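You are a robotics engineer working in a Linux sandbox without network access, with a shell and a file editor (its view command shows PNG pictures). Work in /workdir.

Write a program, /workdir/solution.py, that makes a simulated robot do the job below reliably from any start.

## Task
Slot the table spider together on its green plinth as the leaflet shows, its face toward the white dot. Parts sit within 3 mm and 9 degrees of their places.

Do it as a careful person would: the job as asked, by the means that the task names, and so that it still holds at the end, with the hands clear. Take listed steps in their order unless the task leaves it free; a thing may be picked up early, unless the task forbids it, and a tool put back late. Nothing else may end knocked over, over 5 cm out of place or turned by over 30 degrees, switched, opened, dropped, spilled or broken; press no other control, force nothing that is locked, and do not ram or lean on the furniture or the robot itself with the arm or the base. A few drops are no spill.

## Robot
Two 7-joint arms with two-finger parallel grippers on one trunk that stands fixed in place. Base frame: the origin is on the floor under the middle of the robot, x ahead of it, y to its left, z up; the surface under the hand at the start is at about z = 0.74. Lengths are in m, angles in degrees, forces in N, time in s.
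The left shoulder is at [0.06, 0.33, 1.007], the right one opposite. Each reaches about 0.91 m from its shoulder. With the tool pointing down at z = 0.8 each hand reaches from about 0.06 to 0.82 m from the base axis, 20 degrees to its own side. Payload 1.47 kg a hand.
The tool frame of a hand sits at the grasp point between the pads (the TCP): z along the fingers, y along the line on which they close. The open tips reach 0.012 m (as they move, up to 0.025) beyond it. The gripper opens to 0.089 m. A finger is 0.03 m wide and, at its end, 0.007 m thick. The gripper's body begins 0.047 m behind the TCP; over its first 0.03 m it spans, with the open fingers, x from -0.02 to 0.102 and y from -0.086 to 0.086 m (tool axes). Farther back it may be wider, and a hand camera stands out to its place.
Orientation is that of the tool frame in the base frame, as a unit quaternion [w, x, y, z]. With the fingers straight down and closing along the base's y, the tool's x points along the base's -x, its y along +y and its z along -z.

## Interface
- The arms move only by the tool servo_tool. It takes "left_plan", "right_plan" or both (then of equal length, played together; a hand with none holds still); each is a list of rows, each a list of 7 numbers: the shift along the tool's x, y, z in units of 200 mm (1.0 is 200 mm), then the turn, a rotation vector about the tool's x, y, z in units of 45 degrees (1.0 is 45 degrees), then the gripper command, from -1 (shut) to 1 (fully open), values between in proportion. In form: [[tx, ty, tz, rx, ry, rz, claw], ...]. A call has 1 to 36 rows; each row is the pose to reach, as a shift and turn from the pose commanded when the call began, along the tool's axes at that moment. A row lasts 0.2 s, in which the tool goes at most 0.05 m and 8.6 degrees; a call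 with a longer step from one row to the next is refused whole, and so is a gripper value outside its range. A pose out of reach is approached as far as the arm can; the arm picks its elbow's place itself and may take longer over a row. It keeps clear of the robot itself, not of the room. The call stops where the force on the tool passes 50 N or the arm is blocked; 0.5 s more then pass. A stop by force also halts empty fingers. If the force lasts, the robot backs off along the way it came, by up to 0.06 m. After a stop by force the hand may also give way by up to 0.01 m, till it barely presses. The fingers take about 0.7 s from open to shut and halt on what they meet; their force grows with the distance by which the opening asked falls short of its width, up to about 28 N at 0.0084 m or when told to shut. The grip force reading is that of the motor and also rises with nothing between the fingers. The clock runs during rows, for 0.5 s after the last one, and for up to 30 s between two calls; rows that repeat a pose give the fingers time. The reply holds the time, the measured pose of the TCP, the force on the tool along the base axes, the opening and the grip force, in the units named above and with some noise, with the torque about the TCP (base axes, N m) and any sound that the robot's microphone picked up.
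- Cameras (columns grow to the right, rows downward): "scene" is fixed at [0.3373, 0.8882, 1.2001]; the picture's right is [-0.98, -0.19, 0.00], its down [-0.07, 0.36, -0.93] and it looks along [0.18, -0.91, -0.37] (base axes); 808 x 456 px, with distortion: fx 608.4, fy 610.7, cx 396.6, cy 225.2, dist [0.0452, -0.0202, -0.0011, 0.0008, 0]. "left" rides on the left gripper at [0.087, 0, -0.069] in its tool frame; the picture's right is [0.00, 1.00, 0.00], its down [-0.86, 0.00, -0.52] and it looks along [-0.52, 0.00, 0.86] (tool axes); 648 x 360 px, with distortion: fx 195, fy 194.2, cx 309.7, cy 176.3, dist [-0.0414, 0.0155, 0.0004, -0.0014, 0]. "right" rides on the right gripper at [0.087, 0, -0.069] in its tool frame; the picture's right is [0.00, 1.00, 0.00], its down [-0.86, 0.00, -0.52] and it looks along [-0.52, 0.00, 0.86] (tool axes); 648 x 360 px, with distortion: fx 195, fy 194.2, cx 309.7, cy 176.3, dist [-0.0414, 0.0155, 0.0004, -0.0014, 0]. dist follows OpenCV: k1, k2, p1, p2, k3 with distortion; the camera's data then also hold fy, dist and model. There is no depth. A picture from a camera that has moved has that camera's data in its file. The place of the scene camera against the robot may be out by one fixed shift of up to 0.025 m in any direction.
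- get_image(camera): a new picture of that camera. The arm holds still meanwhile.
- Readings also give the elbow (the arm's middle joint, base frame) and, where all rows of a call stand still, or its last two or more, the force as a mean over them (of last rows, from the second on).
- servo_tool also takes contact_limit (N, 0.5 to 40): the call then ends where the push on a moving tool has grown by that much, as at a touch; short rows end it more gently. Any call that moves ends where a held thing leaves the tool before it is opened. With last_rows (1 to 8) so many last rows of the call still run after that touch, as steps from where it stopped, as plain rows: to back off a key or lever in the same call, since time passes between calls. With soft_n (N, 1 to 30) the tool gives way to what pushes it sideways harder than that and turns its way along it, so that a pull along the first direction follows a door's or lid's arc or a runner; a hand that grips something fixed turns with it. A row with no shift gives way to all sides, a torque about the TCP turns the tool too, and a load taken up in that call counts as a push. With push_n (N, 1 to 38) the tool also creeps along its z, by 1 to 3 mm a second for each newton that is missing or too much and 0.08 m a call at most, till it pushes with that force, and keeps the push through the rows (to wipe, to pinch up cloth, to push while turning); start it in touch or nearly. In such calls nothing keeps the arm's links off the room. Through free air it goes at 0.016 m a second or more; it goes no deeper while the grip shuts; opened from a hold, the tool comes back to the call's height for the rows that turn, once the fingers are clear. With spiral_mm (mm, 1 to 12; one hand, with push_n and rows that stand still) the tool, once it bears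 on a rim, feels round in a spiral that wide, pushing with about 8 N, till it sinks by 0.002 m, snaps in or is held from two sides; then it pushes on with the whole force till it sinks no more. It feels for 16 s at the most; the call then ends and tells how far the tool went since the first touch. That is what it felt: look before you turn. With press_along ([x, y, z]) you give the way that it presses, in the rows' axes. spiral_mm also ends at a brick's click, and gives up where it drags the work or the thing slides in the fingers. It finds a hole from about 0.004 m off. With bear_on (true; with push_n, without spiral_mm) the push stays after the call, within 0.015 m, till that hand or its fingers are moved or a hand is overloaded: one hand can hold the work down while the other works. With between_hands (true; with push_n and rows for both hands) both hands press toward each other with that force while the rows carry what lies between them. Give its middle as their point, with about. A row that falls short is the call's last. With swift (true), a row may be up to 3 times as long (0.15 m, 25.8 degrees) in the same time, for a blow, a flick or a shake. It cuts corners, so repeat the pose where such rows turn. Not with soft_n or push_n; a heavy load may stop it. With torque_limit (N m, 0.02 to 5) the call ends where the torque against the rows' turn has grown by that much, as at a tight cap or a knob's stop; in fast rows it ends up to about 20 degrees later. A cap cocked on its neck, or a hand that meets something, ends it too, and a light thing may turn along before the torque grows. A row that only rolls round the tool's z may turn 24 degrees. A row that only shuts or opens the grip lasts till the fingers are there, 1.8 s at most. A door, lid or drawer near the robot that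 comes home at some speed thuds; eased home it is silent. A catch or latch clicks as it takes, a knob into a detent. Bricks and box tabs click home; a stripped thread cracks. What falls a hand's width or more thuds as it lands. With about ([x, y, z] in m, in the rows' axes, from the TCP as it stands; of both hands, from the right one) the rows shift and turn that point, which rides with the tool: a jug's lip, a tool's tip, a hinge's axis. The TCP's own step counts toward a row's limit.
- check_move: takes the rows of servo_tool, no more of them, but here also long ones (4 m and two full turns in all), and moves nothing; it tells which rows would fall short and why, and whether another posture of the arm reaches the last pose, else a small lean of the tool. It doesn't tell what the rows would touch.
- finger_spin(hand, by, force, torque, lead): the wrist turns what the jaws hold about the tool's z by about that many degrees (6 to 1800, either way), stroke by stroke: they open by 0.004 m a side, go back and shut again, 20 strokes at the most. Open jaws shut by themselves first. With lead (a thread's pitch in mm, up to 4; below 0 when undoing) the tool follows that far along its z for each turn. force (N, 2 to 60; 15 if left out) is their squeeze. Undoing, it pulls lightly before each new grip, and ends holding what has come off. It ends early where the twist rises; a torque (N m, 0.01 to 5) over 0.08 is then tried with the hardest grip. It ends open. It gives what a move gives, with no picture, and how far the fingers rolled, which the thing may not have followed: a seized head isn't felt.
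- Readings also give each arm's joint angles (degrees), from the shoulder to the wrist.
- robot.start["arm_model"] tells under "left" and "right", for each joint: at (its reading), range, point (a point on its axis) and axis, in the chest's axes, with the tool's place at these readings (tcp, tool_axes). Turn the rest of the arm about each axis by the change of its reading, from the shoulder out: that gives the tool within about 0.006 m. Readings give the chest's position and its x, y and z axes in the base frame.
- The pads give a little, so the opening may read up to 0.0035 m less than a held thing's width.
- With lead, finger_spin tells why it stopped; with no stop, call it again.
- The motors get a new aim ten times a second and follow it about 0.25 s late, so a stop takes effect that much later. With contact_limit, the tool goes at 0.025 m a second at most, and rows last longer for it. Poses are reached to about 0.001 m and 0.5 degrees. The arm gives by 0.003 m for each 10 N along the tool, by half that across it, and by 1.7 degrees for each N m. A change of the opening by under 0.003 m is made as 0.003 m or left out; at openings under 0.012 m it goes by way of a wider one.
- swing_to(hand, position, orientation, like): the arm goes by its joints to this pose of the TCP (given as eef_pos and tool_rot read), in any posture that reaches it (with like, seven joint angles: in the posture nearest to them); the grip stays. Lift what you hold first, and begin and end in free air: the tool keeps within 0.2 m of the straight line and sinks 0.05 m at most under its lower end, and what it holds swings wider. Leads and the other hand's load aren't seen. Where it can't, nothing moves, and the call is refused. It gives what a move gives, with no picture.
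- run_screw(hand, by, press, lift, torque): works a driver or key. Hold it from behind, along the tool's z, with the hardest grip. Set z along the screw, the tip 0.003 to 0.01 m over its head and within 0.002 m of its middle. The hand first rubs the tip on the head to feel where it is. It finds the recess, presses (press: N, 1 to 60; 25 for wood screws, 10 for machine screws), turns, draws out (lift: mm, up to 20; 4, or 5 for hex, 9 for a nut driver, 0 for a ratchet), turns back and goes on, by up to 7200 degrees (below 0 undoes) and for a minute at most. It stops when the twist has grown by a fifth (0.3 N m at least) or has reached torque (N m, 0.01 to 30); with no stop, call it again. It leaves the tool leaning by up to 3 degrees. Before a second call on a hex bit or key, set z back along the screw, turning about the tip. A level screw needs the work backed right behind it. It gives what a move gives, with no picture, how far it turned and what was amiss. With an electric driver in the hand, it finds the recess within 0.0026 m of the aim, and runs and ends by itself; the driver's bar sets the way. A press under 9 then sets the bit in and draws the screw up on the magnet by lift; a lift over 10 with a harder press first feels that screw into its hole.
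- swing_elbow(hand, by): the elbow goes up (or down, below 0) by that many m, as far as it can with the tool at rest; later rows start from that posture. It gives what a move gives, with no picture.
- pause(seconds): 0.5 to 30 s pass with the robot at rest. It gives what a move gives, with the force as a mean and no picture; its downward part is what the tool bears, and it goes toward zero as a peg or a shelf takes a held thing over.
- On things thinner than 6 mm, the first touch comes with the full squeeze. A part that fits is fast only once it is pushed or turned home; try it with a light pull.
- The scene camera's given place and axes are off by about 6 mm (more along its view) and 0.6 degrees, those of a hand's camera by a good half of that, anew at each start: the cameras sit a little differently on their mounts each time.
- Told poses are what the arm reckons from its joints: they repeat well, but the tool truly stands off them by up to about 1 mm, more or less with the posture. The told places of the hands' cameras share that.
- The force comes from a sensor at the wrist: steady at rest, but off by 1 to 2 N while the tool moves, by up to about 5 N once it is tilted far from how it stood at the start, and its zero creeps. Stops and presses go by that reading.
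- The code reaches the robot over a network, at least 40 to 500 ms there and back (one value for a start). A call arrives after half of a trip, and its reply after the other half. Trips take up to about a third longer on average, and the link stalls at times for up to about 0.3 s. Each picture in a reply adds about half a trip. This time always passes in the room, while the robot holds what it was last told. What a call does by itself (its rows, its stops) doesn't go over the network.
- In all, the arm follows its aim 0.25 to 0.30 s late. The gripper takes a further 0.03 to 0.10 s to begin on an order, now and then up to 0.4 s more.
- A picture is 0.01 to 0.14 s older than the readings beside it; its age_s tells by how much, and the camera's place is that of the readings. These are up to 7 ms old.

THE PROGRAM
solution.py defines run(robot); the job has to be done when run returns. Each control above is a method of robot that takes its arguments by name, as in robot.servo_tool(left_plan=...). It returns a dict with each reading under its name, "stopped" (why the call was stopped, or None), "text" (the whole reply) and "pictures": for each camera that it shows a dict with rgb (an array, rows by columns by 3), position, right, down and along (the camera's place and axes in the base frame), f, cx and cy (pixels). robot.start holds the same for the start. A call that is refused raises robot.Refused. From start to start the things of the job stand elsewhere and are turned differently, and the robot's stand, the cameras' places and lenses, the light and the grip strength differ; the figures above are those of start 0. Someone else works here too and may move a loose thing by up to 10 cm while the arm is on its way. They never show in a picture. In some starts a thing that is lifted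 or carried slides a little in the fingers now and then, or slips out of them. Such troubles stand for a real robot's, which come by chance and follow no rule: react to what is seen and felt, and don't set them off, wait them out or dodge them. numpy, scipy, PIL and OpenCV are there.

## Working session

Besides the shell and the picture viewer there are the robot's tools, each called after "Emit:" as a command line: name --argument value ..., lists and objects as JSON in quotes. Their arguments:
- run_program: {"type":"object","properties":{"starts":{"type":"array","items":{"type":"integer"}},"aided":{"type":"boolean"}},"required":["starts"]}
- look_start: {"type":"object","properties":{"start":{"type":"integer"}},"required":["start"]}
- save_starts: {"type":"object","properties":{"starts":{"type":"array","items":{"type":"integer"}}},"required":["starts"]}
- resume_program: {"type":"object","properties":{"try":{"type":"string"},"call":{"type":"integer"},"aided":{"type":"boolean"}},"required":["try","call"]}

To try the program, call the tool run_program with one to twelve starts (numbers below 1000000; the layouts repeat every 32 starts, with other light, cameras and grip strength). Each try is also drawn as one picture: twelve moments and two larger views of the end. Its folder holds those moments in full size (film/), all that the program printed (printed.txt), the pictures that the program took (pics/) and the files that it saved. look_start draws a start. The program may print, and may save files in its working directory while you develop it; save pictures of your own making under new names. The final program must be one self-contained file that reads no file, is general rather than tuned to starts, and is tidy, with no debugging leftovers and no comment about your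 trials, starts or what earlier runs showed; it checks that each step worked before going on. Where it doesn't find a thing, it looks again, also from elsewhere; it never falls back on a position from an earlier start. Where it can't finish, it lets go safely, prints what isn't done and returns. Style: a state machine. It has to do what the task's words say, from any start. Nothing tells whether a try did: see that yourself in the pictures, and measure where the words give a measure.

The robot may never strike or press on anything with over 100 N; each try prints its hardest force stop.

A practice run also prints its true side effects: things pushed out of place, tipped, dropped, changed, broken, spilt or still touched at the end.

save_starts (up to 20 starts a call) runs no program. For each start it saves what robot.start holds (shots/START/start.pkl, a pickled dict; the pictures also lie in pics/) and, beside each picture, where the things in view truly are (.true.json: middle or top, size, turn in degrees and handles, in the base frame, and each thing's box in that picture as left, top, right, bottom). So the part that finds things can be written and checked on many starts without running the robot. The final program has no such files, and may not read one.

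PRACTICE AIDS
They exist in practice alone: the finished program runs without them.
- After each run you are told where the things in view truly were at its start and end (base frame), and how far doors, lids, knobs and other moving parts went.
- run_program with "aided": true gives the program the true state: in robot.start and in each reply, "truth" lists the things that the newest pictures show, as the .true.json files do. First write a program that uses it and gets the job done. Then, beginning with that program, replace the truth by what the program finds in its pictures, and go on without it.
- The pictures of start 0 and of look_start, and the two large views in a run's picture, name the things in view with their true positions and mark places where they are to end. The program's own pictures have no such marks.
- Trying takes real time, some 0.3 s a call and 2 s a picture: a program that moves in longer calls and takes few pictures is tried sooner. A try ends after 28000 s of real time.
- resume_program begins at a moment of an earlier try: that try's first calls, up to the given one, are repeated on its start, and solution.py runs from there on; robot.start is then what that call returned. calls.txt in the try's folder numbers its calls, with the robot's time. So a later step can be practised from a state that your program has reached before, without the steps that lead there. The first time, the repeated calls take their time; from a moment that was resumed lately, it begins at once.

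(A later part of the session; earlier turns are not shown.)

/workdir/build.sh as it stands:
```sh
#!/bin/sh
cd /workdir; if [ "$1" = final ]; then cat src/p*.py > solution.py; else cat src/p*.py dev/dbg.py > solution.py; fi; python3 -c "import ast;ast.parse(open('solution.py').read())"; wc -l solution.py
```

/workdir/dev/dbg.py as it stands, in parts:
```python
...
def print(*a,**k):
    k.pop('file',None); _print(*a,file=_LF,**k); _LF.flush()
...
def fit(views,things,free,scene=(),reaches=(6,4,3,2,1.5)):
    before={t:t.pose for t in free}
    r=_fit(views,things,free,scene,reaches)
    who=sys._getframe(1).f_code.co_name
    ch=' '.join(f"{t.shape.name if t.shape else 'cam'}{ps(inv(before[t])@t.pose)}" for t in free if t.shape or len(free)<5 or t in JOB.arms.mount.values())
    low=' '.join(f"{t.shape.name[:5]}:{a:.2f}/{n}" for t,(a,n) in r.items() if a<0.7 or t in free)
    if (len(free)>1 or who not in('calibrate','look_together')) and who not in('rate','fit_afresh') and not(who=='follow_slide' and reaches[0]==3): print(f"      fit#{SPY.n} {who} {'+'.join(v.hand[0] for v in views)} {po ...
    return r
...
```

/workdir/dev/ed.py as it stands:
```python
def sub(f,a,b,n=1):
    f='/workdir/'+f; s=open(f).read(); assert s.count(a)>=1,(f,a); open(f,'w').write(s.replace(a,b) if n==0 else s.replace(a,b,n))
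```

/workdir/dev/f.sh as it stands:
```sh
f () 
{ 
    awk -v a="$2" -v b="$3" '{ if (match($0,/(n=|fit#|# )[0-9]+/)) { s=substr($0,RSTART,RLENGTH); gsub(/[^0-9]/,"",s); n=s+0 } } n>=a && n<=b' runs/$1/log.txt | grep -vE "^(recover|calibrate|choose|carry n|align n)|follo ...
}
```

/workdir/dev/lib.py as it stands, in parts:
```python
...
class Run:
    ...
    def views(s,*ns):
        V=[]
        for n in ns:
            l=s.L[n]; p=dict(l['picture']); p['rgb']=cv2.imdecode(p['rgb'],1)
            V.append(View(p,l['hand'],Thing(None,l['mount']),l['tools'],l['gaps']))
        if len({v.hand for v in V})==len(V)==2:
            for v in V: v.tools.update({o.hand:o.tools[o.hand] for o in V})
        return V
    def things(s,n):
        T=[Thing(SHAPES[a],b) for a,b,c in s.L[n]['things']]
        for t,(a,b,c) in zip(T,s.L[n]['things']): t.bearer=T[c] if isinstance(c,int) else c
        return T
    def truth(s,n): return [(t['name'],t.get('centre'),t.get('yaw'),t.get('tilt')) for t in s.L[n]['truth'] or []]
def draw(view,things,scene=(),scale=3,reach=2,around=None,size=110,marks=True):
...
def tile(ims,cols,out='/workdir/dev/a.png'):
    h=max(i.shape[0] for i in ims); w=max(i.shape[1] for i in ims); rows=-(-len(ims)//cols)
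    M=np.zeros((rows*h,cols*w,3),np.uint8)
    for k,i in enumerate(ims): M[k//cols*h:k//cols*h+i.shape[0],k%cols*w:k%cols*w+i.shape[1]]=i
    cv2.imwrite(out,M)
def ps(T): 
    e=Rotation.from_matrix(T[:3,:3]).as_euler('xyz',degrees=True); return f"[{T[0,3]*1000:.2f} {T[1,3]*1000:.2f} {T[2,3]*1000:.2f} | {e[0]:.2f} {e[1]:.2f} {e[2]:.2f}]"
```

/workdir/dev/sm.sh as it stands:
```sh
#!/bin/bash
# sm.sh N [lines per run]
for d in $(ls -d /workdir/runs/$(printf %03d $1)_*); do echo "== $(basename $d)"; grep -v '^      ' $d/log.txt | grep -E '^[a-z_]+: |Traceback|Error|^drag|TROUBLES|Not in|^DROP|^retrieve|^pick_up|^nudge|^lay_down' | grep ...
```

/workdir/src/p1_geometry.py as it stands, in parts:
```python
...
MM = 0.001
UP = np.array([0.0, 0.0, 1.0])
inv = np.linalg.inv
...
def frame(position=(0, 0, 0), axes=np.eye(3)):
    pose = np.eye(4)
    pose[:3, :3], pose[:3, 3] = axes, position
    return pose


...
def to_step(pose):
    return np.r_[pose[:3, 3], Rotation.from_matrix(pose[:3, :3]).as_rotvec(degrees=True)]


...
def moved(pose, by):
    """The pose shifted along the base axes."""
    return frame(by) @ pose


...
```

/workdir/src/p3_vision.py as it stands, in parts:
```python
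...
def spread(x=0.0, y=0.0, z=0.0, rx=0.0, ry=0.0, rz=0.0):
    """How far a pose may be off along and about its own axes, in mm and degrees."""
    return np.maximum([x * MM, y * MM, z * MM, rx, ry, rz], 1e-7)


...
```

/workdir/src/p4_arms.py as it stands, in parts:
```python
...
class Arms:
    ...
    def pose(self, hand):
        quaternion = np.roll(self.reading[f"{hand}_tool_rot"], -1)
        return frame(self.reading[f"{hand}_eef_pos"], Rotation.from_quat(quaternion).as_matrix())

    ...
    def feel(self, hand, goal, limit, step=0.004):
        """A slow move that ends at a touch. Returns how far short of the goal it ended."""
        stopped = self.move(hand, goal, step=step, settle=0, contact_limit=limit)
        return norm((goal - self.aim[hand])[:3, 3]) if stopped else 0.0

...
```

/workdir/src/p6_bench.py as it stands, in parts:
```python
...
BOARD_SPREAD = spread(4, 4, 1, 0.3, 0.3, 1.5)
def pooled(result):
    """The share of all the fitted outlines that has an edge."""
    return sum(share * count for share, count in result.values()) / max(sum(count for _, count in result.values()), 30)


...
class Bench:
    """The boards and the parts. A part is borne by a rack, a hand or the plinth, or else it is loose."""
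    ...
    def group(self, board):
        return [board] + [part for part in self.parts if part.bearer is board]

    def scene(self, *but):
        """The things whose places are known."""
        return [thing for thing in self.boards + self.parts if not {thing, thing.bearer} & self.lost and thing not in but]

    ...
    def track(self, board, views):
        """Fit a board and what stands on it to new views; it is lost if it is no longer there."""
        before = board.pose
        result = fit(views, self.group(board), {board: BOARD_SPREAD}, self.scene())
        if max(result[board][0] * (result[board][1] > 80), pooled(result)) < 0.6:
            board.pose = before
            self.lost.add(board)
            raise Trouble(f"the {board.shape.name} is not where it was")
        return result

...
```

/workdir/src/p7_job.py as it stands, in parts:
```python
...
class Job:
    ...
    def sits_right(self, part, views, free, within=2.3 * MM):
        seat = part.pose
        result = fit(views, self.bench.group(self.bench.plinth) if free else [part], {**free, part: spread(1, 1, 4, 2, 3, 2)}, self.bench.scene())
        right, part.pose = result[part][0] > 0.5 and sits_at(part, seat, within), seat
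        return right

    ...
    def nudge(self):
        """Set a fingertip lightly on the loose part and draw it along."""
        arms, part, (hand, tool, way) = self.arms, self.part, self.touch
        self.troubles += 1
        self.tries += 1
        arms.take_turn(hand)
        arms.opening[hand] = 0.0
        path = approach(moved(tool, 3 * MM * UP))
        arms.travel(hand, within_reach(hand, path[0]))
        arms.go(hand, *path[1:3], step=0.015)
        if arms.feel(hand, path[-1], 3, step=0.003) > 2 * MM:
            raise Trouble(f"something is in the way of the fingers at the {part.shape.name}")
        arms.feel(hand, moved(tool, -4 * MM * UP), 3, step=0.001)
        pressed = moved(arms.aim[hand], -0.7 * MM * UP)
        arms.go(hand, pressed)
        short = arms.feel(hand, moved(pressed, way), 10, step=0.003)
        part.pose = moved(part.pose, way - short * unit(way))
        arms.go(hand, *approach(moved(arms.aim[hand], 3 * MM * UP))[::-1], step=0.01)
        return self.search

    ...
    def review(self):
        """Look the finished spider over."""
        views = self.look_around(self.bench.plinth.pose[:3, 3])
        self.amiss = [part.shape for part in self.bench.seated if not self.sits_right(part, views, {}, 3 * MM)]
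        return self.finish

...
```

```bash
cd /workdir; bash dev/sm.sh 29 80
```

```text
== 029_start12
DROP 0 spine 0.59 [0.6501, -0.1449, 0.9522]
retrieve (forced nudge) spine [681.3 -163.6 754.8 | 62.6 -0.1 -66.0] [('spider spine', [0.651, -0.176, 0.771], -66.0, 63)]
nudge n=44 spine right tilt 3 way [34.64 20. 0. ] 
retrieve n=61 spine ('[681.1 -164.4 754.4 | 62.6 -0.0 -66.7]' true [0.651, -0.177, 0.771], -67.0, 63)]) 
pick_up n=61 spine left w25.0 play 12 tilt 31 then hand_over 
DROP 1 small disc 0.93 [0.6759, -0.0172, 0.9276]
retrieve (forced nudge) small disc [640.4 -35.7 754.2 | 90.0 -0.0 -85.4] [('small body disc', [0.619, -0.037, 0.754], -87.0, 90)]
nudge n=131 small disc left tilt 1 way [-10.35 -38.64 0. ] 
retrieve n=151 small disc ('[636.6 -67.2 753.9 | -90.0 0.0 84.9]' true [0.615, -0.065, 0.754], -95.0, 90)]) 
pick_up n=151 small disc left w40.1 play 12 tilt 0 then lay_down 
lay_down n=160 small disc 
retrieve n=176 small disc ('[518.5 -98.5 754.3 | -90.0 -0.0 45.2]' true [0.503, -0.084, 0.754], -135.0, 90)]) 
pick_up n=176 small disc left w41.9 play 12 tilt 0 then hand_over 
DROP 4 medium disc 0.69 [0.6164, -0.2635, 0.942]
retrieve (forced nudge) medium disc [675.1 -390.2 757.6 | 100.0 18.8 -60.7] [('medium body disc', [0.648, -0.402, 0.752], 120.0, 100)]
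nudge n=311 medium disc right tilt 7 way [19.32 5.18 0. ] 
retrieve n=332 medium disc ('[691.7 -388.3 758.6 | -100.7 -19.7 120.0]' true [0.665, -0.4, 0.753], 120.0, 100)]) 
pick_up n=332 medium disc right w59.9 play 12 tilt 22 then hand_over 
pick_up: the fingers did not get the medium disc
retrieve n=351 medium disc ('[686.3 -386.6 759.3 | -101.1 -20.7 120.3]' true [0.659, -0.399, 0.753], 120.0, 101)]) 
nudge n=351 medium disc right tilt 4 way [-19.32 5.18 0. ] 
retrieve n=372 medium disc ('[673.7 -387.7 758.9 | 100.9 19.8 -60.2]' true [0.647, -0.4, 0.753], 120.0, 100)]) 
pick_up n=372 medium disc right w59.9 play 12 tilt 23 then hand_over 
DROP 5 small disc 0.46 [0.6109, -0.1409, 0.9296]
retrieve (forced nudge) small disc [629.4 -171.7 755.6 | -90.0 0.0 -91.3] [('small body disc', [0.649, -0.172, 0.755], -89.0, 90)]
nudge n=433 small disc right tilt 3 way [ 17.32 -10. 0. ] 
retrieve n=450 small disc ('[646.0 -182.0 755.4 | -90.0 0.0 -88.7]' true [0.666, -0.181, 0.755], -89.0, 90)]) 
pick_up n=450 small disc right w41.9 play 12 tilt 15 then hand_over 
DROP 6 short leg pair 0.85 [0.5788, 0.0236, 0.9665]
retrieve (forced nudge) short leg pair [672.8 233.9 755.3 | -90.0 0.0 122.5] [('short leg pair', [0.638, 0.211, 0.755], 123.0, 90)]
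nudge n=522 short leg pair left tilt 5 way [-20. -34.64 0. ] 
retrieve n=541 short leg pair ('[669.8 222.0 755.1 | 90.0 0.0 -59.3]' true [0.634, 0.2, 0.755], 121.0, 90)]) 
pick_up n=541 short leg pair left w59.5 play 12 tilt 15 then hand_over 
pick: the leg rack is not where it was
   (x9)
DROP 8 long leg pair 0.45 [0.6665, 0.1768, 0.9658]
retrieve (forced nudge) long leg pair [681.7 234.9 747.0 | -0.1 -3.9 87.6] [('long leg pair', [0.682, 0.231, 0.802], -92.0, 4)]
nudge n=700 long leg pair left tilt 8 way [-17.32 -10. 0. ] 
retrieve n=717 long leg pair ('[669.0 224.4 755.6 | -89.7 -0.2 95.1]' true [0.615, 0.22, 0.755], -85.0, 90)]) 
pick_up n=717 long leg pair left w7.9 play 12 tilt 0 then hand_over 
DROP 10 face 0.86 [0.5054, -0.0379, 0.9395]
search: cannot find the face
   (x2)
Not in place: face
TROUBLES 53 seated 10 cpu 567
== 029_start3
DROP 0 spine 0.56 [0.7004, -0.2044, 0.9537]
retrieve (forced nudge) spine [707.5 -235.5 755.0 | 90.0 0.0 -65.4] [('spider spine', [0.675, -0.252, 0.755], -65.0, 90)]
nudge n=44 spine right tilt 9 way [34.64 20. 0. ] 
retrieve n=61 spine ('[708.5 -237.0 755.0 | 90.0 0.0 -66.1]' true [0.676, -0.253, 0.755], -66.0, 90)]) 
pick_up n=61 spine right w25.0 play 12 tilt 0 then hand_over 
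DROP 1 small disc 0.78 [0.6594, -0.1453, 0.9294]
retrieve (forced nudge) small disc [640.4 -303.5 754.9 | 90.0 -0.0 21.4] [('small body disc', [0.648, -0.324, 0.755], -159.0, 90)]
nudge n=145 small disc right tilt 6 way [40. 0. 0.] 
retrieve n=164 small disc ('[678.8 -303.8 754.9 | 90.0 -0.0 22.1]' true [0.686, -0.324, 0.755], -159.0, 90)]) 
pick_up n=164 small disc right w41.9 play 12 tilt 15 then hand_over 
TROUBLES 4 seated 11 cpu 134
```

```bash
cd /workdir; . dev/f.sh; f 029_start3 43 56; echo ......; f 029_start12 44 52; echo .....; f 029_start12 585 625; echo ....; f 029_start12 675 700 | head -30
```

```text
 fit#44 track r+r+r+r+r 0.99 plinth[0.1 -0.4 0.6 | 0.1 -0.0 0.0]
 fit#44 track r+r+r+r+r 0.90 disc :0.96/713 disc rack[0.1 0.4 0.1 | 0.0 0.1 0.0]
retrieve (forced nudge) spine [707.5 -235.5 755.0 | 90.0 0.0 -65.4] [('spider spine', [0.675, -0.252, 0.755], -65.0, 90)]
nudge n=44 t=76.6 spine right [668.2 -252.0 782.2 | 171.1 -1.5 24.7] tilt 9 way [34.64 20. 0. ] 
 # 48 servo_tool right [ 668.3 -250.6 781.8] [-0.2, -0.2, 0.5] 0.0 row 7 
 # 50 servo_tool right [ 673.1 -248.4 781.7] [-0.4, 0.4, 1.4] 0.0 row 5 
search n=51 t=109.4 spine 
......
 fit#44 track r+r+r+r+r 0.93 plinth[0.3 -0.2 0.4 | 0.1 -0.1 0.0]
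 fit#44 track r+r+r+r+r 0.83 disc :0.94/692 small:0.33/403 disc rack[0.4 0.2 0.0 | 0.1 0.0 0.0]
retrieve (forced nudge) spine [681.3 -163.6 754.8 | 62.6 -0.1 -66.0] [('spider spine', [0.651, -0.176, 0.771], -66.0, 63)]
nudge n=44 t=79.6 spine right [655.3 -164.2 802.4 | 177.1 0.6 -5.2] tilt 3 way [34.64 20. 0. ] 
 # 48 servo_tool right [ 655.4 -164.2 801.1] [0.3, -0.4, 0.5] 0.0 row 7 
search n=51 t=112.8 spine 
.....
 fit#585 find l+r 0.85 leg r:0.99/226 long :0.70/402 leg rack[0.7 -1.2 1.2 | 0.0 0.0 -0.1]
pick n=585 t=1372.1 long leg pair left cost 0.0 
 fit#587 track l 0.57 leg r:0.61/108 short:0.64/323 long :0.33/486 leg rack[-0.6 1.5 -0.0 | -1.5 0.0 -0.6]
 fit#589 track l 0.52 leg r:0.58/93 short:0.56/328 long :0.58/417 long :0.38/340 leg rack[-0.2 0.6 -1.8 | 0.2 -0.0 0.5]
pick: the leg rack is not where it was
survey n=592 t=1391.5 long leg pair 
 fit#594 find l+r 0.85 leg r:0.99/225 long :0.68/403 leg rack[0.7 -1.2 1.2 | 0.0 -0.0 -0.1]
pick n=594 t=1391.5 long leg pair left cost 0.0 
 fit#596 track l 0.57 leg r:0.60/108 short:0.64/323 long :0.34/486 leg rack[-0.6 1.4 -0.2 | -1.5 0.1 -0.6]
 fit#598 track l 0.53 leg r:0.57/94 short:0.58/328 long :0.60/416 long :0.38/339 leg rack[-0.0 0.9 -1.4 | 0.2 -0.1 0.5]
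pick: the leg rack is not where it was
survey n=601 t=1410.7 long leg pair 
 fit#603 find l+r 0.86 leg r:0.99/226 long :0.68/402 leg rack[0.9 -1.0 1.3 | 0.0 -0.0 -0.1]
pick n=603 t=1410.7 long leg pair left cost 0.0 
 fit#605 track l 0.57 leg r:0.54/108 short:0.67/323 long :0.33/485 leg rack[-0.7 0.9 -0.5 | -1.6 0.1 -0.6]
pick: the leg rack is not where it was
survey n=608 t=1428.0 long leg pair 
 fit#610 find l+r 0.84 leg r:0.99/227 long :0.66/403 leg rack[0.8 -1.0 1.3 | 0.0 -0.0 -0.1]
pick n=610 t=1428.0 long leg pair left cost 0.0 
 fit#612 track l 0.58 leg r:0.58/108 short:0.66/323 long :0.34/485 leg rack[-0.4 1.1 -0.5 | -1.5 -0.0 -0.6]
pick: the leg rack is not where it was
survey n=615 t=1445.5 long leg pair 
 fit#617 find l+r 0.86 leg r:0.98/226 long :0.69/402 leg rack[0.8 -0.9 1.4 | 0.0 -0.0 -0.1]
pick n=617 t=1445.5 long leg pair left cost 0.0 
 fit#619 track l 0.58 leg r:0.56/108 short:0.66/323 long :0.35/485 leg rack[-0.5 0.7 -0.5 | -1.6 -0.1 -0.6]
pick: the leg rack is not where it was
survey n=622 t=1462.8 long leg pair 
 fit#624 find l+r 0.86 leg r:0.99/226 leg rack[0.8 -1.1 1.2 | 0.0 -0.0 -0.1]
pick n=624 t=1462.8 long leg pair left cost 0.0 
....
verify n=675 t=1561.7 long leg pair 
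 fit#677 track l 0.94 plinth[-0.6 -0.1 0.1 | 0.1 0.1 -0.1]
 fit#677 sits_right l+r 0.95 long :0.95/778 plinth[0.0 0.0 0.0 | -0.0 -0.1 0.1]  long leg pair[0.2 0.2 1.1 | 0.1 -0.3 -0.3]
pick n=678 t=1565.7 long leg pair left cost 0.0 
 fit#680 track l 0.87 leg r:1.00/149 leg rack[0.7 -2.1 -0.0 | 0.7 -0.0 -0.1]
 fit#682 track l 0.91 leg r:1.00/119 short:0.65/138 leg rack[0.3 0.1 0.2 | 0.1 -0.0 0.1]
 fit#684 track l 0.91 leg r:1.00/102 leg rack[0.0 0.1 0.1 | -0.0 0.2 0.0]
 # 687 servo_tool left [666.5 176.8 965.8] [0.2, 0.0, 0.1] 0.012 ['heard: thud']
DROP 8 long leg pair 0.45 [0.6665, 0.1768, 0.9658]
carry: the left hand did not arrive: forced drop
search n=690 t=1589.0 long leg pair 
 fit#700 track l+l+l+l+l 0.92 plinth[0.1 -0.1 0.7 | -0.1 0.1 -0.2]
 fit#700 track l+l+l+l+l 0.94 leg r:0.97/810 leg rack[-0.4 -0.3 -0.3 | 0.0 -0.1 0.1]
retrieve (forced nudge) long leg pair [681.7 234.9 747.0 | -0.1 -3.9 87.6] [('long leg pair', [0.682, 0.231, 0.802], -92.0, 4)]
nudge n=700 t=1602.8 long leg pair left [677.7 195.0 875.9 | 177.2 -7.4 107.6] tilt 8 way [-17.32 -10. 0. ] 
```

```bash
cd /workdir; grep -nE "^ *(48|49|50) " runs/029_start3/calls.txt | cut -c1-400; grep -E "^(48|49|50) " runs/029_start3/joints.txt | cut -c1-700; cd dev; cat > t1.py <<'EOF'
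from lib import *
R=Run('29:12')
ims=[]
for n in 587,589:
    v=R.views(n)[0]; T=R.things(n); print(R.truth(n))
    g=[t for t in T if t is T[2] or t.bearer is T[2]]
    ims.append(draw(v,g,T,scale=2))
tile(ims,1)
EOF
python3 t1.py
```

```text
48:48 103.8 s servo_tool
49:49 104.9 s servo_tool
50:50 106.3 s servo_tool
48 servo_tool ['right_plan', 'contact_limit'] L [-5.3, -26.0, -1.3, 136.3, -0.6, 69.8, -141.1] [0.3998, 0.37, 0.9998] R [17.6, 38.5, -9.4, 96.3, -3.9, 42.0, -11.3] [0.6683, -0.2506, 0.7818] ["right joints allow a turn about the tool's z of: [220.0, -190.0]", "stopped in row 7 (right hand): the force on the tool changed by as much as was asked; the commanded pose now lies on the row's line, as far along as the tool got"]
49 servo_tool ['right_plan'] L [-5.3, -26.0, -1.3, 136.3, -0.6, 69.8, -141.1] [0.3998, 0.37, 0.9998] R [17.6, 38.3, -9.4, 96.6, -3.9, 41.8, -11.3] [0.6678, -0.2511, 0.7817] ["right joints allow a turn about the tool's z of: [220.0, -190.0]"]
50 servo_tool ['right_plan', 'contact_limit'] L [-5.3, -26.0, -1.3, 136.3, -0.6, 69.8, -141.1] [0.3996, 0.3702, 1.0] R [17.5, 39.3, -9.2, 94.7, -3.8, 42.7, -11.3] [0.6731, -0.2484, 0.7817] ["right joints allow a turn about the tool's z of: [220.0, -190.0]", "stopped in row 5 (right hand): the force on the tool changed by as much as was asked; the commanded pose now lies on the row's line, as far along as the tool got"]
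[('web plinth', [0.589, -0.01, 0.747], -94.0, 0), ('spider spine', [0.59, -0.01, 0.78], -4.0, 0), ('spider face', [0.535, -0.27, 0.771], -90.0, 0), ('short leg pair', [0.523, 0.324, 0.786], -92.0, 0), ('long leg pair', [0.658, 0.279, 0.799], -92.0, 3), ('long leg pair', [0.736, 0.276, 0.799], -92.0, 0), ('short leg pair', [0.579, -0.009, 0.796], 87.0, 0), ('small body disc', [0.679, -0.016, 0.811], 86.0, 0), ('medium body disc', [0.659, -0.015, 0.817], -94.0, 0), ('large body disc', [0.639, -0.013, 0.822], -94.0, 0), ('medium body disc', [0.619, -0.012, 0.817], -94.0, 0), ('small body disc', [0.599, -0.011, 0.811], 86.0, 0), ('leg rack', [0.636, 0.28, 0.746], -92.0, 0), ('purple baby t-shirt', [0.943, 0.321, 0.776], None, None), ('disc rack', [0.635, -0.265, 0.746], -90.0, 0), ('garment tub', [0.955, 0.328, 0.782], 180.0, 0)]
[('web plinth', [0.589, -0.01, 0.747], -94.0, 0), ('spider spine', [0.59, -0.01, 0.78], -4.0, 0), ('spider face', [0.535, -0.27, 0.771], -90.0, 0), ('short leg pair', [0.523, 0.324, 0.786], -92.0, 0), ('long leg pair', [0.658, 0.279, 0.799], -92.0, 3), ('long leg pair', [0.736, 0.276, 0.799], -92.0, 0), ('short leg pair', [0.579, -0.009, 0.796], 87.0, 0), ('small body disc', [0.679, -0.016, 0.811], 86.0, 0), ('medium body disc', [0.659, -0.015, 0.817], -94.0, 0), ('large body disc', [0.639, -0.013, 0.822], -94.0, 0), ('medium body disc', [0.619, -0.012, 0.817], -94.0, 0), ('small body disc', [0.599, -0.011, 0.811], 86.0, 0), ('leg rack', [0.636, 0.28, 0.746], -92.0, 0), ('purple baby t-shirt', [0.943, 0.321, 0.776], None, None), ('garment tub', [0.955, 0.328, 0.782], 180.0, 0), ('disc rack', [0.635, -0.265, 0.746], -90.0, 0)]
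```

View /workdir/dev/a.png

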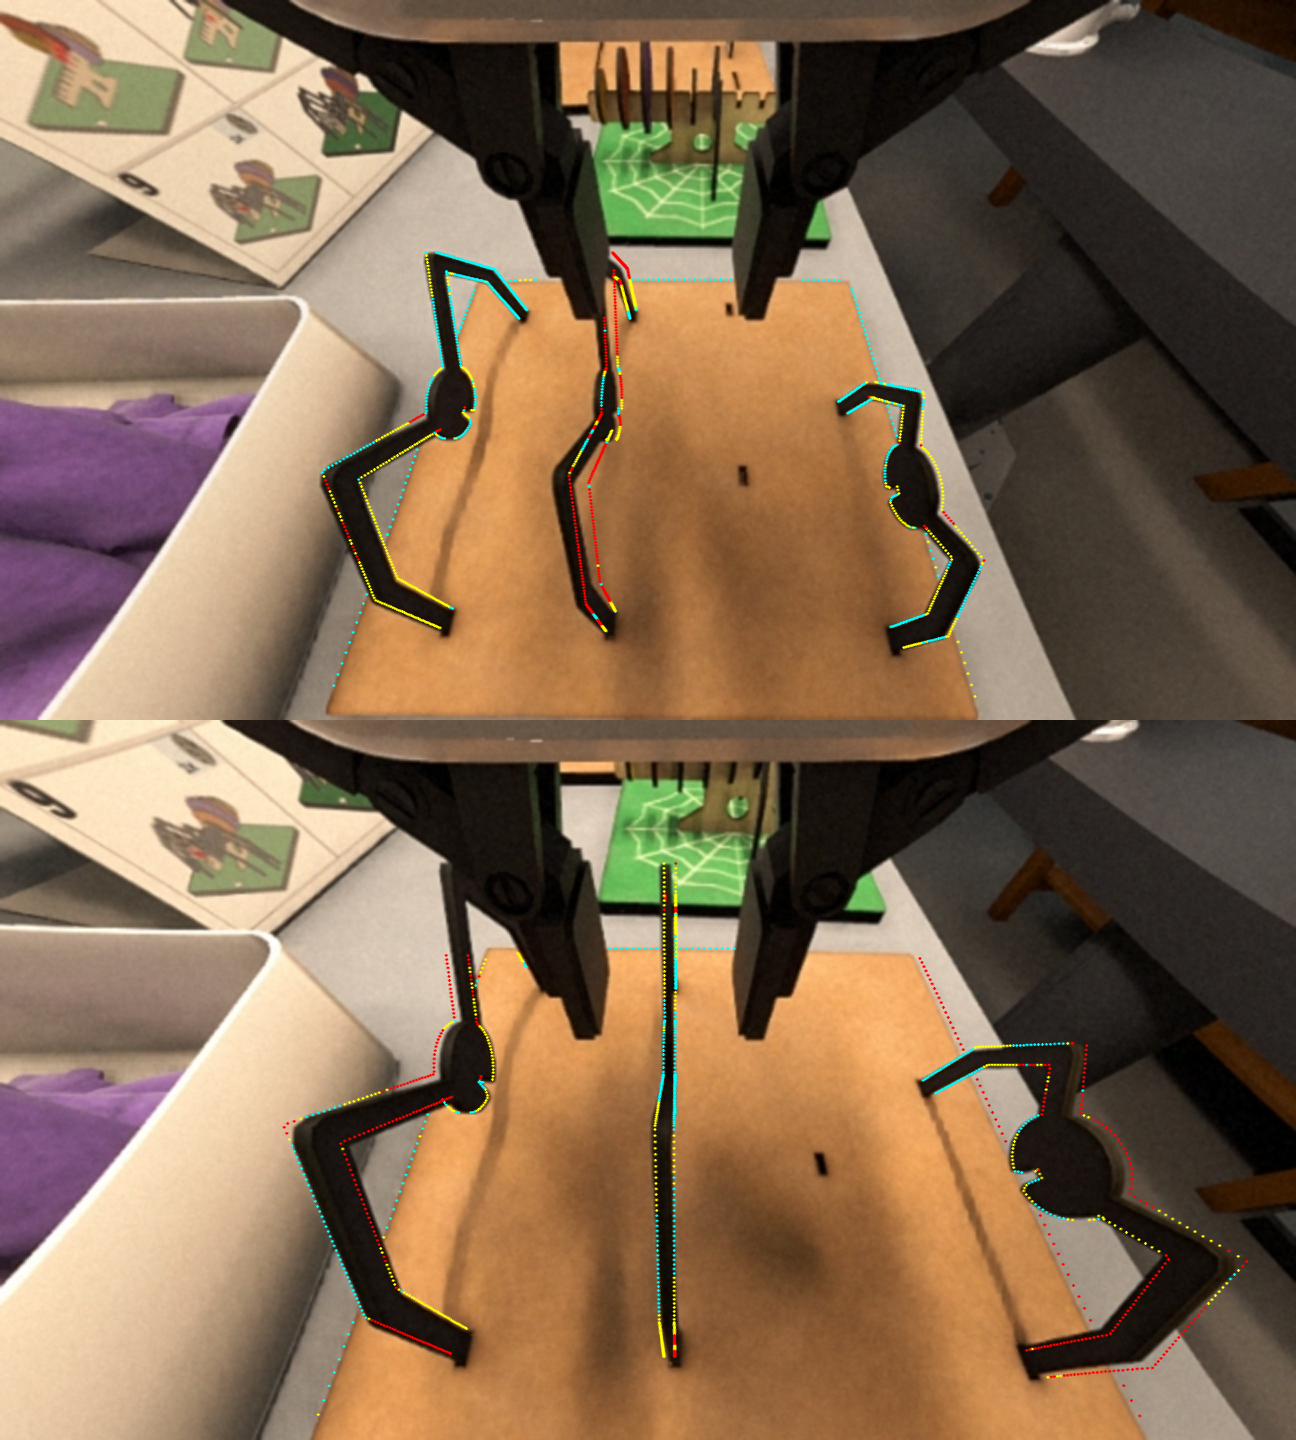

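```bash
cd /workdir; cat src/p3_vision.py
```

```text
# ---------------------------------------------------------------------------------------------
# Seeing: outlines are fitted to the edges in the hand cameras' pictures
# ---------------------------------------------------------------------------------------------
CAMERA_IN_TOOL = tidy(frame((0.0866, 0, -0.0696), np.array([(0, 1, 0), (-0.8557, 0, -0.5175), (-0.5175, 0, 0.8557)]).T))
WIDE_SEARCH = (10, 7, 5, 3, 2, 1.5)       # in pixels, round after round


def finger_reach(gap):
    """How far the tips stand beyond the TCP at this opening."""
    return np.sqrt(0.055 ** 2 - (gap / 2 - 0.0089) ** 2) - 0.030


def hand_boxes(gap):
    """Boxes (low corner, high corner) in the tool frame that enclose the fingers and the palm."""
    tip, pad = finger_reach(gap), gap / 2
    one = [((-0.017, pad, tip - 0.045), (0.017, pad + 0.009, tip + 0.001)),
           ((-0.011, pad, tip - 0.045), (0.011, pad + 0.015, tip - 0.006)),
           ((-0.018, pad, -0.060), (0.018, pad + 0.035, tip - 0.036)),
           ((-0.018, min(pad, 0.015), -0.060), (0.018, max(pad + 0.045, 0.07), tip - 0.052))]
    other = [((a[0], -b[1], a[2]), (b[0], -a[1], b[2])) for a, b in one]
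    return np.array(one + other + [((-0.03, -0.06, -0.15), (0.03, 0.06, -0.055))])


@dataclass(eq=False)
class Thing:
    """A shape and its pose on its bearer: another thing, a hand (by name) or None for the base."""
    shape: object
    pose: np.ndarray
    bearer: object = None

    def place(self, tools=None):
        if isinstance(self.bearer, Thing):
            return self.bearer.place(tools) @ self.pose
        return tools[self.bearer] @ self.pose if self.bearer else self.pose


class View:
    """One picture of a hand's camera; mount is that camera's offset from its told place."""

    def __init__(self, picture, hand, mount, tools, gaps):
        self.hand, self.mount, self.gaps = hand, mount, gaps
        self.image = cv2.GaussianBlur(picture["rgb"].astype(np.float32), (0, 0), 0.5)
        self.told = tidy(frame(picture["position"], np.array([picture[k] for k in ("right", "down", "along")]).T))
        self.tools = {**tools, hand: self.told @ inv(CAMERA_IN_TOOL)}
        self.slack = Thing(None, np.eye(4))
        self.focal = np.array([picture["f"], picture.get("fy", picture["f"])])
        self.centre = np.array([picture["cx"], picture["cy"]])
        self.lens = picture.get("dist", np.zeros(5))

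    @property
    def camera(self):
        return self.told @ self.mount.pose @ self.slack.pose

    def place_of(self, thing):
        return thing.place(self.tools)

    def pixels(self, points):
        """Pixels of points given in the camera's frame."""
        x, y = np.clip(points[..., :2] / np.maximum(points[..., 2:], 1e-3), -2.5, 2.5).T
        k1, k2, p1, p2, k3 = self.lens
        r2 = x * x + y * y
        gain = 1 + r2 * (k1 + r2 * (k2 + r2 * k3))
        bent = np.array([x * gain + 2 * p1 * x * y + p2 * (r2 + 2 * x * x),
                         y * gain + 2 * p2 * x * y + p1 * (r2 + 2 * y * y)])
        return bent.T * self.focal + self.centre

    def project(self, points):
        return self.pixels(apply(inv(self.camera), points))

    def footprint(self, height):
        """Where each pixel's ray meets a level plane."""
        grid = np.indices(self.image.shape[1::-1], float).T.reshape(-1, 1, 2)
        flat = cv2.undistortPoints((grid - self.centre) / self.focal, np.eye(3), np.array(self.lens))[:, 0]
        rays = np.insert(flat, 2, 1, axis=1) @ self.camera[:3, :3].T
        return self.camera[:3, 3] + rays * (height - self.camera[2, 3]) / np.minimum(rays[:, 2:], -0.05)

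    def sample(self, pixels):
        return cv2.remap(self.image, pixels.astype(np.float32), None, cv2.INTER_LINEAR, borderMode=cv2.BORDER_REPLICATE)

    def colours(self, points):
        return self.sample(self.project(points)[:, None])[:, 0] if len(points) else np.zeros((0, 3))

    def sees(self, points, others=()):
        """Which points (base frame) are in the picture and clear of the hands and the other things."""
        pixels = self.project(points)
        seen = ((pixels > 5) & (pixels < np.array(self.image.shape[1::-1]) - 6)).all(1)
        seen &= apply(inv(self.camera), points)[:, 2] > 0.02
        seen[seen] = ~self.covered(points[seen], others, 1 * MM)
        return seen

    def covered(self, points, others, margin):
        """Which points have a hand, or one of the things grown by the margin, in front of them."""
        eye, hidden = self.camera[:3, 3], np.zeros(len(points), bool)
        for hand, tool in self.tools.items():
            local = apply(inv(tool), points)
            rays = apply(inv(tool), eye) - local
            for low, high in hand_boxes(self.gaps[hand]):
                start, end = clip_to_box(local, rays, low, high)
                hidden |= start < end
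        for other in others:
            back = inv(self.place_of(other))
            hidden |= other.shape.hides(apply(back, points), apply(back, eye), margin)
        return hidden


@dataclass
class Match:
    """Outline points of a thing, and where their edges were found in a view."""
    view: View
    thing: Thing
    points: np.ndarray
    normals: np.ndarray
    found: np.ndarray
    weights: np.ndarray

    def misses(self):
        return ((self.view.project(apply(self.view.place_of(self.thing), self.points)) - self.found) * self.normals).sum(1)


def match_edges(view, thing, scene, reach):
    """Search across each visible outline point, within reach pixels, for an edge of the right look."""
    place = view.place_of(thing)
    eye = apply(inv(place), view.camera[:3, 3])
    points, ways, outward, looks = thing.shape.edges(eye, view.focal[0], abs(place[2, 1]) > 0.6)
    others = [other for other in scene if other is not thing]
    keep = view.sees(apply(place, points), others)
    if isinstance(thing.shape, Plate):
        keep &= ~thing.shape.hides(points, eye, -0.4 * MM)
        # A dark cut edge does not show against a dark plate, and may be the lighter one against any other.
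        beyond, dark = apply(place, points + 0.2 * unit(points - eye)), keep & np.isin(looks, (DARK, DARK_LINE))
        on_dark, on_bright = dark.copy(), dark & (looks == DARK)
        plates = [other for other in others if isinstance(other.shape, Plate)]
        on_dark[dark] = view.covered(beyond[dark], [other for other in plates if other.shape.colour in DARK_COLOURS], 2 * MM)
        on_bright[on_bright] = view.covered(beyond[on_bright], plates, 0)
        keep &= ~on_dark | (looks == DARK_LINE)
        looks[on_bright] = EITHER
        points[on_dark, 1], looks[on_dark] = np.sign(eye[1]) * THICK / 2, thing.shape.face_look
    pixels = view.project(apply(place, points))
    along = view.project(apply(place, points + ways * MM)) - pixels
    keep &= norm(along, axis=1) > 0.15
    points, outward, looks, pixels, along = (a[keep] for a in (points, outward, looks, pixels, along))
    if not len(points):
        return Match(view, thing, points, pixels, pixels, np.zeros(0))
    density = np.minimum(norm(along, axis=1), 1.0)
    along = unit(along)
    normals = along[:, ::-1] * (1, -1)
    normals *= np.where(((view.project(apply(place, points + outward * MM)) - pixels) * normals).sum(1) < 0, -1, 1)[:, None]

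    offsets = np.arange(-reach - 2.5, reach + 2.51, 0.5)
    grid = pixels[:, None] + offsets[None, :, None] * normals[:, None]
    profile = sum(view.sample(grid + side * along[:, None]) for side in (-0.8, 0, 0.8)) / 3
    grey = profile @ np.array([0.35, 0.5, 0.15], np.float32)
    rise = grey[:, 5:-3] - grey[:, 3:-5]
    bump = (grey[:, 4:-4] - (grey[:, :-8] + grey[:, 8:]) / 2) * 0.7
    steps, tones = profile[:, 5:-3] - profile[:, 3:-5], unit(profile[:, 4:-4] + 1)
    change = norm(steps - 0.65 * tones * (steps * tones).sum(2, keepdims=True), axis=2)      # hue counts more than shade
    chroma = np.ptp(profile, axis=2)
    fading = np.minimum(change, 1.5 * (chroma[:, 3:-5] - chroma[:, 5:-3]))
    strength = np.choose(looks[:, None], [rise, -rise, change, bump, -bump, fading])
    before, here, after = strength[:, :-2], strength[:, 1:-1], strength[:, 2:]
    contrast = here / (0.3 * grey[:, 5:-5] + 25)
    offsets = offsets[5:-5]
    score = np.where((here >= before) & (here > after) & (contrast > 0.07),
                     np.sqrt(np.abs(contrast)) * np.exp(-0.7 * (offsets / reach) ** 2), 0)
    best = np.arange(len(points)), score.argmax(1)
    fine = 0.25 * (before - after)[best] / np.minimum((before - 2 * here + after)[best], -1e-6)
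    found = pixels + (offsets[best[1]] + np.clip(fine, -0.25, 0.25))[:, None] * normals
    weights = np.where(score[best] > 0, np.clip(contrast[best] / 0.3, 0, 1) * density, 0)
    return Match(view, thing, points, normals, found, weights)


def spread(x=0.0, y=0.0, z=0.0, rx=0.0, ry=0.0, rz=0.0):
    """How far a pose may be off along and about its own axes, in mm and degrees."""
    return np.maximum([x * MM, y * MM, z * MM, rx, ry, rz], 1e-7)


def fit(views, things, free, scene=(), reaches=(6, 4, 3, 2, 1.5)):
    """Adjust the free poses (a dict of thing: spread) till the things' outlines lie on the edges.

    Returns for each thing the share of its visible outline that has an edge, and that outline's size.
    """
    column = {thing: slice(6 * i, 6 * i + 6) for i, thing in enumerate(free)}
    first = {thing: thing.pose for thing in free}
    sigma = np.concatenate(list(free.values()))
    for reach in reaches:
        matches = [match_edges(view, thing, scene, reach) for view in views for thing in things]
        matches = [match for match in matches if len(match.points)]
        for _ in range(3):
            normal = np.eye(len(sigma))
            pull = np.concatenate([to_step(inv(first[thing]) @ thing.pose) for thing in free]) / sigma
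            for match in matches:
                local = apply(inv(match.view.camera) @ match.view.place_of(match.thing), match.points)
                pixels = match.view.pixels(local)
                miss = ((pixels - match.found) * match.normals).sum(1)
                slope = np.array([((match.view.pixels(local + step) - pixels) * match.normals).sum(1)
                                  for step in np.eye(3) * 1e-5]).T / 1e-5
                rows = np.zeros((len(miss), len(sigma)))
                for mover in (match.thing, match.thing.bearer):
                    if mover in column:
                        back = inv(match.view.place_of(mover)) @ match.view.camera
                        own = slope @ back[:3, :3].T
                        rows[:, column[mover]] = np.c_[own, np.radians(np.cross(apply(back, local), own))]
                for offset in (match.view.mount, match.view.slack):
                    if offset in column:
                        rows[:, column[offset]] = -np.c_[slope, np.radians(np.cross(local, slope))]
                weights = match.weights / (1 + (miss / (0.3 * reach)) ** 2) / 0.7 ** 2
                rows *= sigma
                normal += rows.T @ (rows * weights[:, None])
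                pull += rows.T @ (weights * miss)
            step = -np.linalg.solve(normal, pull) * sigma
            for thing in free:
                thing.pose = thing.pose @ from_step(step[column[thing]])
    result = {}
    for thing in things:
        good = [hit for m in matches if m.thing is thing for hit in (m.weights > 0) & (np.abs(m.misses()) < 0.8)]
        result[thing] = (float(np.mean(good)) if good else 0.0, len(good))
    return result


def turn_to_slot(views, part, others, most):
    """Turn a round plate about its middle, by so many degrees at the most, till its slot lies on the one in the views."""
    plate = part.shape
    line = np.outer(np.linspace(2.5 * MM, plate.slot_top - 1.5 * MM, 6), UP)

    def contrast(spin):
        steps, votes = np.zeros(len(line)), np.ones(len(line))
        for view in views:
            place = view.place_of(part) @ spin
            face = line + (0, np.sign(apply(inv(place), view.camera[:3, 3])[1]) * THICK / 2, 0)
            seen = view.sees(apply(place, face), [other for other in others if other is not part])
            slot, *flanks = (np.log(view.colours(apply(place, face + (x * MM, 0, 0))) + 20) for x in (0, -5.5, 5.5))
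            steps += seen * (np.minimum(*(norm(slot - flank, axis=1) for flank in flanks)) - norm(np.subtract(*flanks), axis=1))
            votes += seen
        return np.mean(steps / votes) + np.min(steps / votes) + 0.2 * place[2, 2] + 0.1 * spin[2, 2]

    part.pose = part.pose @ max((frame(plate.middle) @ turn("y", angle) @ frame(-plate.middle) for angle in range(-most, most, 3)), key=contrast)


def fit_afresh(views, part, rough, others, most_turn):
    """Fit a plate whose pose is only roughly known. The rough spread may name other free poses too."""
    fit(views, [part], rough, others, WIDE_SEARCH[:-1] if part.bearer else WIDE_SEARCH[2:-1])
    if part.shape.round:
        turn_to_slot(views, part, others, most_turn)
    return fit(views, [part], {thing: wide / 2 for thing, wide in rough.items()}, others, (3, 2, 1.5) if most_turn > 90 else (2, 1.5))[part]


def follow_slide(views, part, others):
    """Fit a held plate as it was and, if that fits badly, as if it had slid. Returns the share of its outline that has an edge."""
    share = fit(views, [part], {part: spread(1.2, 0.3, 1.2, 0.3, 2, 0.3)}, others, (2, 1.5))[part][0]
    if share > 0.87:
        return share
    near, pads = part.pose, shift(z=finger_reach(THICK) - 5 * MM)
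    outcomes = [(share + 0.02, share, near)]

    def note(share):
        outcomes.append((share - 10 * min(norm((part.pose - near)[:3, 3]), 8 * MM), share, part.pose))

    note(fit_afresh(views, part, {part: spread(5, 0.3, 5, 0.3, 8, 0.3)}, others, 24)[0])
    for across, down, angle in product((0, -3, 3), (-1, 2, 5), (0, -5, 5)):
        part.pose = pads @ shift(across * MM, 0, down * MM) @ turn("y", angle) @ inv(pads) @ near
        note(fit(views, [part], {part: spread(3, 0.3, 3, 0.3, 4, 0.3)}, others, (3, 2))[part][0])
    _, share, part.pose = max(outcomes, key=lambda outcome: outcome[0])
    return share


def has_colour(rgb, colour):
    """Which pixels could be of the colour, under any usual light."""
    r, g, b = np.moveaxis(rgb + 4.0, -1, 0)
    return {"green": (g > 1.13 * r) & (g > 1.25 * b),
            "wood": (r > 1.4 * b) & (r > 1.03 * g) & (g > 0.55 * r) & (g > 1.1 * b),
            "yellow": (r > 1.8 * b) & (g > 0.6 * r) & (g > 1.8 * b),
            "orange": (r > 1.7 * g) & (r > 2 * b),
            "purple": (b > 1.2 * g) & (r > 1.05 * g),
            "grey": (r < 1.5 * b) & (g < 1.3 * b) & (b < 1.2 * g) & (g > 25),
            "black": np.maximum(r, g) < 75}[colour]


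def find_boards(views, board, count=1, others=()):
    """Rough poses and scores of the likeliest boards of this size and colour, from a plan view."""
    cell, top = 4 * MM, TABLE_Z + board.thick
    xs, ys = np.arange(0.2, 1.1, cell), np.arange(-0.8, 0.8, cell)
    ground = np.stack([*np.meshgrid(xs, ys, indexing="ij"), np.full((len(xs), len(ys)), top)], -1)
    votes, voters = np.zeros(ground.shape[:2], np.float32), np.zeros(ground.shape[:2], np.float32)
    for view in views:
        seen = view.sees(ground.reshape(-1, 3), others).reshape(votes.shape)
        coloured = has_colour(view.sample(view.project(ground.reshape(-1, 3)).reshape(*votes.shape, 2)), board.colour)
        weight = seen / norm(ground - view.camera[:3, 3], axis=2) ** 4
        votes += weight * np.where(coloured, 1, -1)
        voters += weight
    votes /= np.maximum(voters, 1e-6)
    span = np.arange(-55, 56) * cell
    around = np.stack([*np.meshgrid(span, span, indexing="ij"), np.zeros((111, 111))], -1)
    angles = np.arange(0, 90 if board.half[0] == board.half[1] else 180, 2.0)
    scores = []
    for angle in angles:
        beyond = board.beyond(apply(turn("z", -angle), around))
        inside, border, outside = beyond < 0, (beyond < 0) & (beyond > -0.012), (beyond >= 0) & (beyond < 0.012)
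        kernel = 0.4 * inside / inside.sum() + 0.3 * border / border.sum() - 0.3 * outside / outside.sum()
        scores.append(cv2.filter2D(votes, -1, kernel.astype(np.float32), borderType=cv2.BORDER_CONSTANT))
    scores, found = np.array(scores), []
    for _ in range(count):
        k, i, j = np.unravel_index(scores.argmax(), scores.shape)
        found.append((frame(ground[i, j]) @ turn("z", angles[k]), float(scores[k, i, j])))
        scores[:, norm(ground - ground[i, j], axis=2) < 0.2] = -1
    return found


def dot_contrast(views, pose, others=()):
    """By how much the place of the dot is whiter than what is round it, were the plinth to lie like this."""
    ring, whiteness = np.array([turn("z", angle)[:3, 0] for angle in range(15, 360, 30)]), []
    for radius in 5 * MM, 11 * MM:
        points = apply(pose, DOT + radius * ring)
        colours = np.vstack([view.colours(points[view.sees(points, others)]) for view in views])
        if len(colours) < 6:
            return 0.0
        whiteness.append(np.log(np.percentile(colours.min(1), 30) + 10))
    return float(whiteness[0] - whiteness[1])


def colour_share(views, thing, colour, others=()):
    """The share of the plate's visible face that has the colour."""
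    votes = []
    for view in views:
        points = apply(view.place_of(thing), thing.shape.inside)
        seen = view.sees(points, [other for other in others if other is not thing])
        votes.extend(has_colour(view.colours(points[seen]), colour))
    return float(np.mean(votes)) if votes else 0.0
```

```bash
cd /workdir; cat > dev/e1.py <<'EOF'
exec(open('/workdir/dev/ed.py').read())
sub('src/p6_bench.py','''        before = board.pose
        result = fit(views, self.group(board), {board: BOARD_SPREAD}, self.scene())
        if max(''','''        group, before = self.group(board), board.pose
        result = fit(views, group, {board: BOARD_SPREAD}, self.scene())
        if pooled(result) < 0.75 and board in self.racks:      # a part may lean in its slot
            board.pose = before
            result = fit(views, group, {board: BOARD_SPREAD, **{part: spread(rx=2) for part in group[1:]}}, self.scene())
        if max(''')
EOF
python3 dev/e1.py; cd dev; cat > t1.py <<'EOF'
from lib import *
R=Run('29:12')
for n in 587,589,596,598,605:
    v=R.views(n); T=R.things(n)
    B=Bench(); B.plinth,B.racks,B.boards,B.parts,B.lost=T[0],T[1:3],T[:3],T[3:],set()
    r=B.track(T[2],v); print(n,ps(T[2].pose),[(t.shape.name[:5],round(a,2),ps(t.pose)[-22:]) for t,(a,c) in r.items()])
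EOF
python3 t1.py
```

```text
587 [634.85 280.22 754.37 | 0.19 -0.09 -92.03] [('leg r', 0.93, '7 | 0.19 -0.09 -92.03]'), ('short', 0.83, '00 | -1.25 0.00 -0.00]'), ('long ', 0.93, '0 | -3.05 -0.00 -0.00]'), ('long ', 0.84, '00 | 0.00 -0.00 -0.00]')]
589 [635.28 280.26 753.69 | -0.10 -0.07 -92.06] [('leg r', 1.0, ' | -0.10 -0.07 -92.06]'), ('short', 0.73, '00 | -1.09 0.00 -0.00]'), ('long ', 0.77, '0 | -2.37 -0.00 -0.00]'), ('long ', 0.7, '00 | 0.25 -0.00 -0.00]')]
596 [634.67 280.18 754.10 | 0.18 -0.06 -92.04] [('leg r', 0.94, '0 | 0.18 -0.06 -92.04]'), ('short', 0.84, '00 | -1.21 0.00 -0.00]'), ('long ', 0.92, '0 | -3.09 -0.00 -0.00]'), ('long ', 0.83, '0 | -0.03 -0.00 -0.00]')]
598 [635.31 280.07 753.76 | -0.08 -0.06 -92.04] [('leg r', 1.0, ' | -0.08 -0.06 -92.04]'), ('short', 0.76, '00 | -1.09 0.00 -0.00]'), ('long ', 0.71, '0 | -2.44 -0.00 -0.00]'), ('long ', 0.7, '00 | 0.19 -0.00 -0.00]')]
605 [634.42 280.26 753.91 | 0.18 -0.07 -92.02] [('leg r', 0.94, '1 | 0.18 -0.07 -92.02]'), ('short', 0.84, '00 | -1.24 0.00 -0.00]'), ('long ', 0.93, '0 | -3.10 -0.00 -0.00]'), ('long ', 0.84, '0 | -0.04 -0.00 -0.00]')]
```

```bash
cd /workdir/dev; cat > t2.py <<'EOF'
from lib import *
import re
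for k in sys.argv[1:]:
    R=Run(k); ns=sorted(R.L)[-5:]; V=R.views(*ns); T=R.things(ns[-1])
    B=Bench(); B.plinth,B.racks,B.boards,B.parts,B.lost=T[0],T[1:3],T[:3],T[3:],set()
    B.track(B.plinth,V); out=[]
    for p in sorted(B.group(B.plinth)[1:],key=lambda p:-p.pose[0,3]):
        seat=p.pose; o=[]
        for dz in 0,-4*MM:
            p.pose=moved(seat,dz*UP)
            a=fit(V,[p],{p:spread(.5,.5,.5,1,1,1)},B.scene(),(2,1.5))[p]; o.append(a[0])
        p.pose=seat
        a=fit(V,[p],{p:spread(1,1,4,2,3,2)},B.scene())[p]
        miss=to_step(inv(seat@frame(p.shape.middle))@p.pose@frame(p.shape.middle)); p.pose=seat
        out.append(f"{p.shape.name[:2]} {o[0]:.2f}/{o[1]:.2f} {a[0]:.2f} z{miss[2]*1000:.1f}")
    print(k,' | '.join(out))
EOF
python3 t2.py 27:16 28:25 28:30 28:57 28:62 29:3
```

```text
27:16 sm 0.82/0.67 0.79 z2.8 | me 0.75/0.71 0.79 z3.9 | la 0.82/0.66 0.75 z2.4 | me 0.69/0.58 0.70 z0.5 | sm 0.81/0.72 0.81 z-0.3 | sp 0.95/0.96 0.95 z-0.1 | sh 0.80/0.73 0.80 z0.2 | lo 0.68/0.56 0.68 z1.0 | lo 0.62/0.55 0.62 z0.4 | sh 0.87/0.84 0.87 z-0.4 | fa 0.95/0.62 0.95 z-0.5
28:25 sm 0.89/0.72 0.88 z0.5 | me 0.83/0.80 0.83 z0.7 | la 0.89/0.57 0.89 z-0.4 | me 0.87/0.77 0.85 z0.3 | sm 0.91/0.86 0.90 z-0.2 | sp 0.92/0.93 0.92 z-0.0 | sh 0.94/0.89 0.93 z0.3 | lo 0.87/0.67 0.87 z1.1 | lo 0.77/0.65 0.76 z0.7 | sh 0.92/0.91 0.91 z-0.2 | fa 0.98/0.76 0.98 z-0.3
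28:30 sm 0.94/0.68 0.91 z0.8 | me 0.86/0.66 0.88 z1.4 | la 0.86/0.58 0.87 z-0.4 | me 0.93/0.89 0.94 z0.3 | sm 0.90/0.83 0.90 z-0.2 | sp 0.94/0.96 0.94 z0.1 | sh 0.88/0.86 0.88 z-0.1 | lo 0.84/0.62 0.84 z0.8 | lo 0.74/0.63 0.75 z0.3 | sh 0.87/0.84 0.87 z-0.4 | fa 0.98/0.78 0.97 z-0.5
28:57 sm 0.90/0.78 0.89 z0.3 | me 0.88/0.83 0.84 z1.4 | la 0.81/0.59 0.81 z-0.4 | me 0.92/0.86 0.92 z0.4 | sm 0.93/0.79 0.93 z-0.1 | sp 0.94/0.93 0.94 z-0.3 | sh 0.90/0.87 0.90 z0.3 | lo 0.84/0.67 0.84 z1.2 | lo 0.77/0.66 0.74 z0.8 | sh 0.93/0.93 0.93 z-0.1 | fa 0.96/0.72 0.96 z-0.2
28:62 sm 0.92/0.76 0.93 z0.2 | me 0.93/0.75 0.88 z1.1 | la 0.88/0.66 0.88 z-0.0 | me 0.91/0.79 0.92 z0.7 | sm 0.93/0.83 0.93 z0.3 | sp 0.93/0.94 0.93 z-0.2 | sh 0.92/0.91 0.92 z0.3 | lo 0.84/0.53 0.83 z1.3 | lo 0.74/0.61 0.75 z0.7 | sh 0.90/0.89 0.90 z-0.2 | fa 0.98/0.73 0.97 z-0.4
29:3 sm 0.89/0.60 0.90 z1.1 | me 0.87/0.54 0.85 z1.5 | la 0.80/0.61 0.81 z-0.0 | me 0.77/0.67 0.77 z1.1 | sm 0.83/0.73 0.83 z0.4 | sp 0.87/0.88 0.87 z-0.2 | sh 0.88/0.83 0.87 z0.5 | lo 0.81/0.68 0.83 z1.2 | lo 0.67/0.66 0.69 z0.6 | sh 0.87/0.85 0.86 z-0.1 | fa 0.93/0.85 0.93 z-0.2
```

```bash
cd /workdir; cat > dev/e1.py <<'EOF'
exec(open('/workdir/dev/ed.py').read())
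sub('src/p7_job.py','self.sits_right(part, views, {}, 3 * MM)','self.sits_right(part, views, {}, 4.5 * MM)')
sub('src/p7_job.py','short = arms.feel(hand, moved(pressed, way), 10, step=0.003)','short = arms.feel(hand, moved(pressed, way), 14, step=0.003)')
EOF
python3 dev/e1.py; ./build.sh
```

```text
1994 solution.py
```

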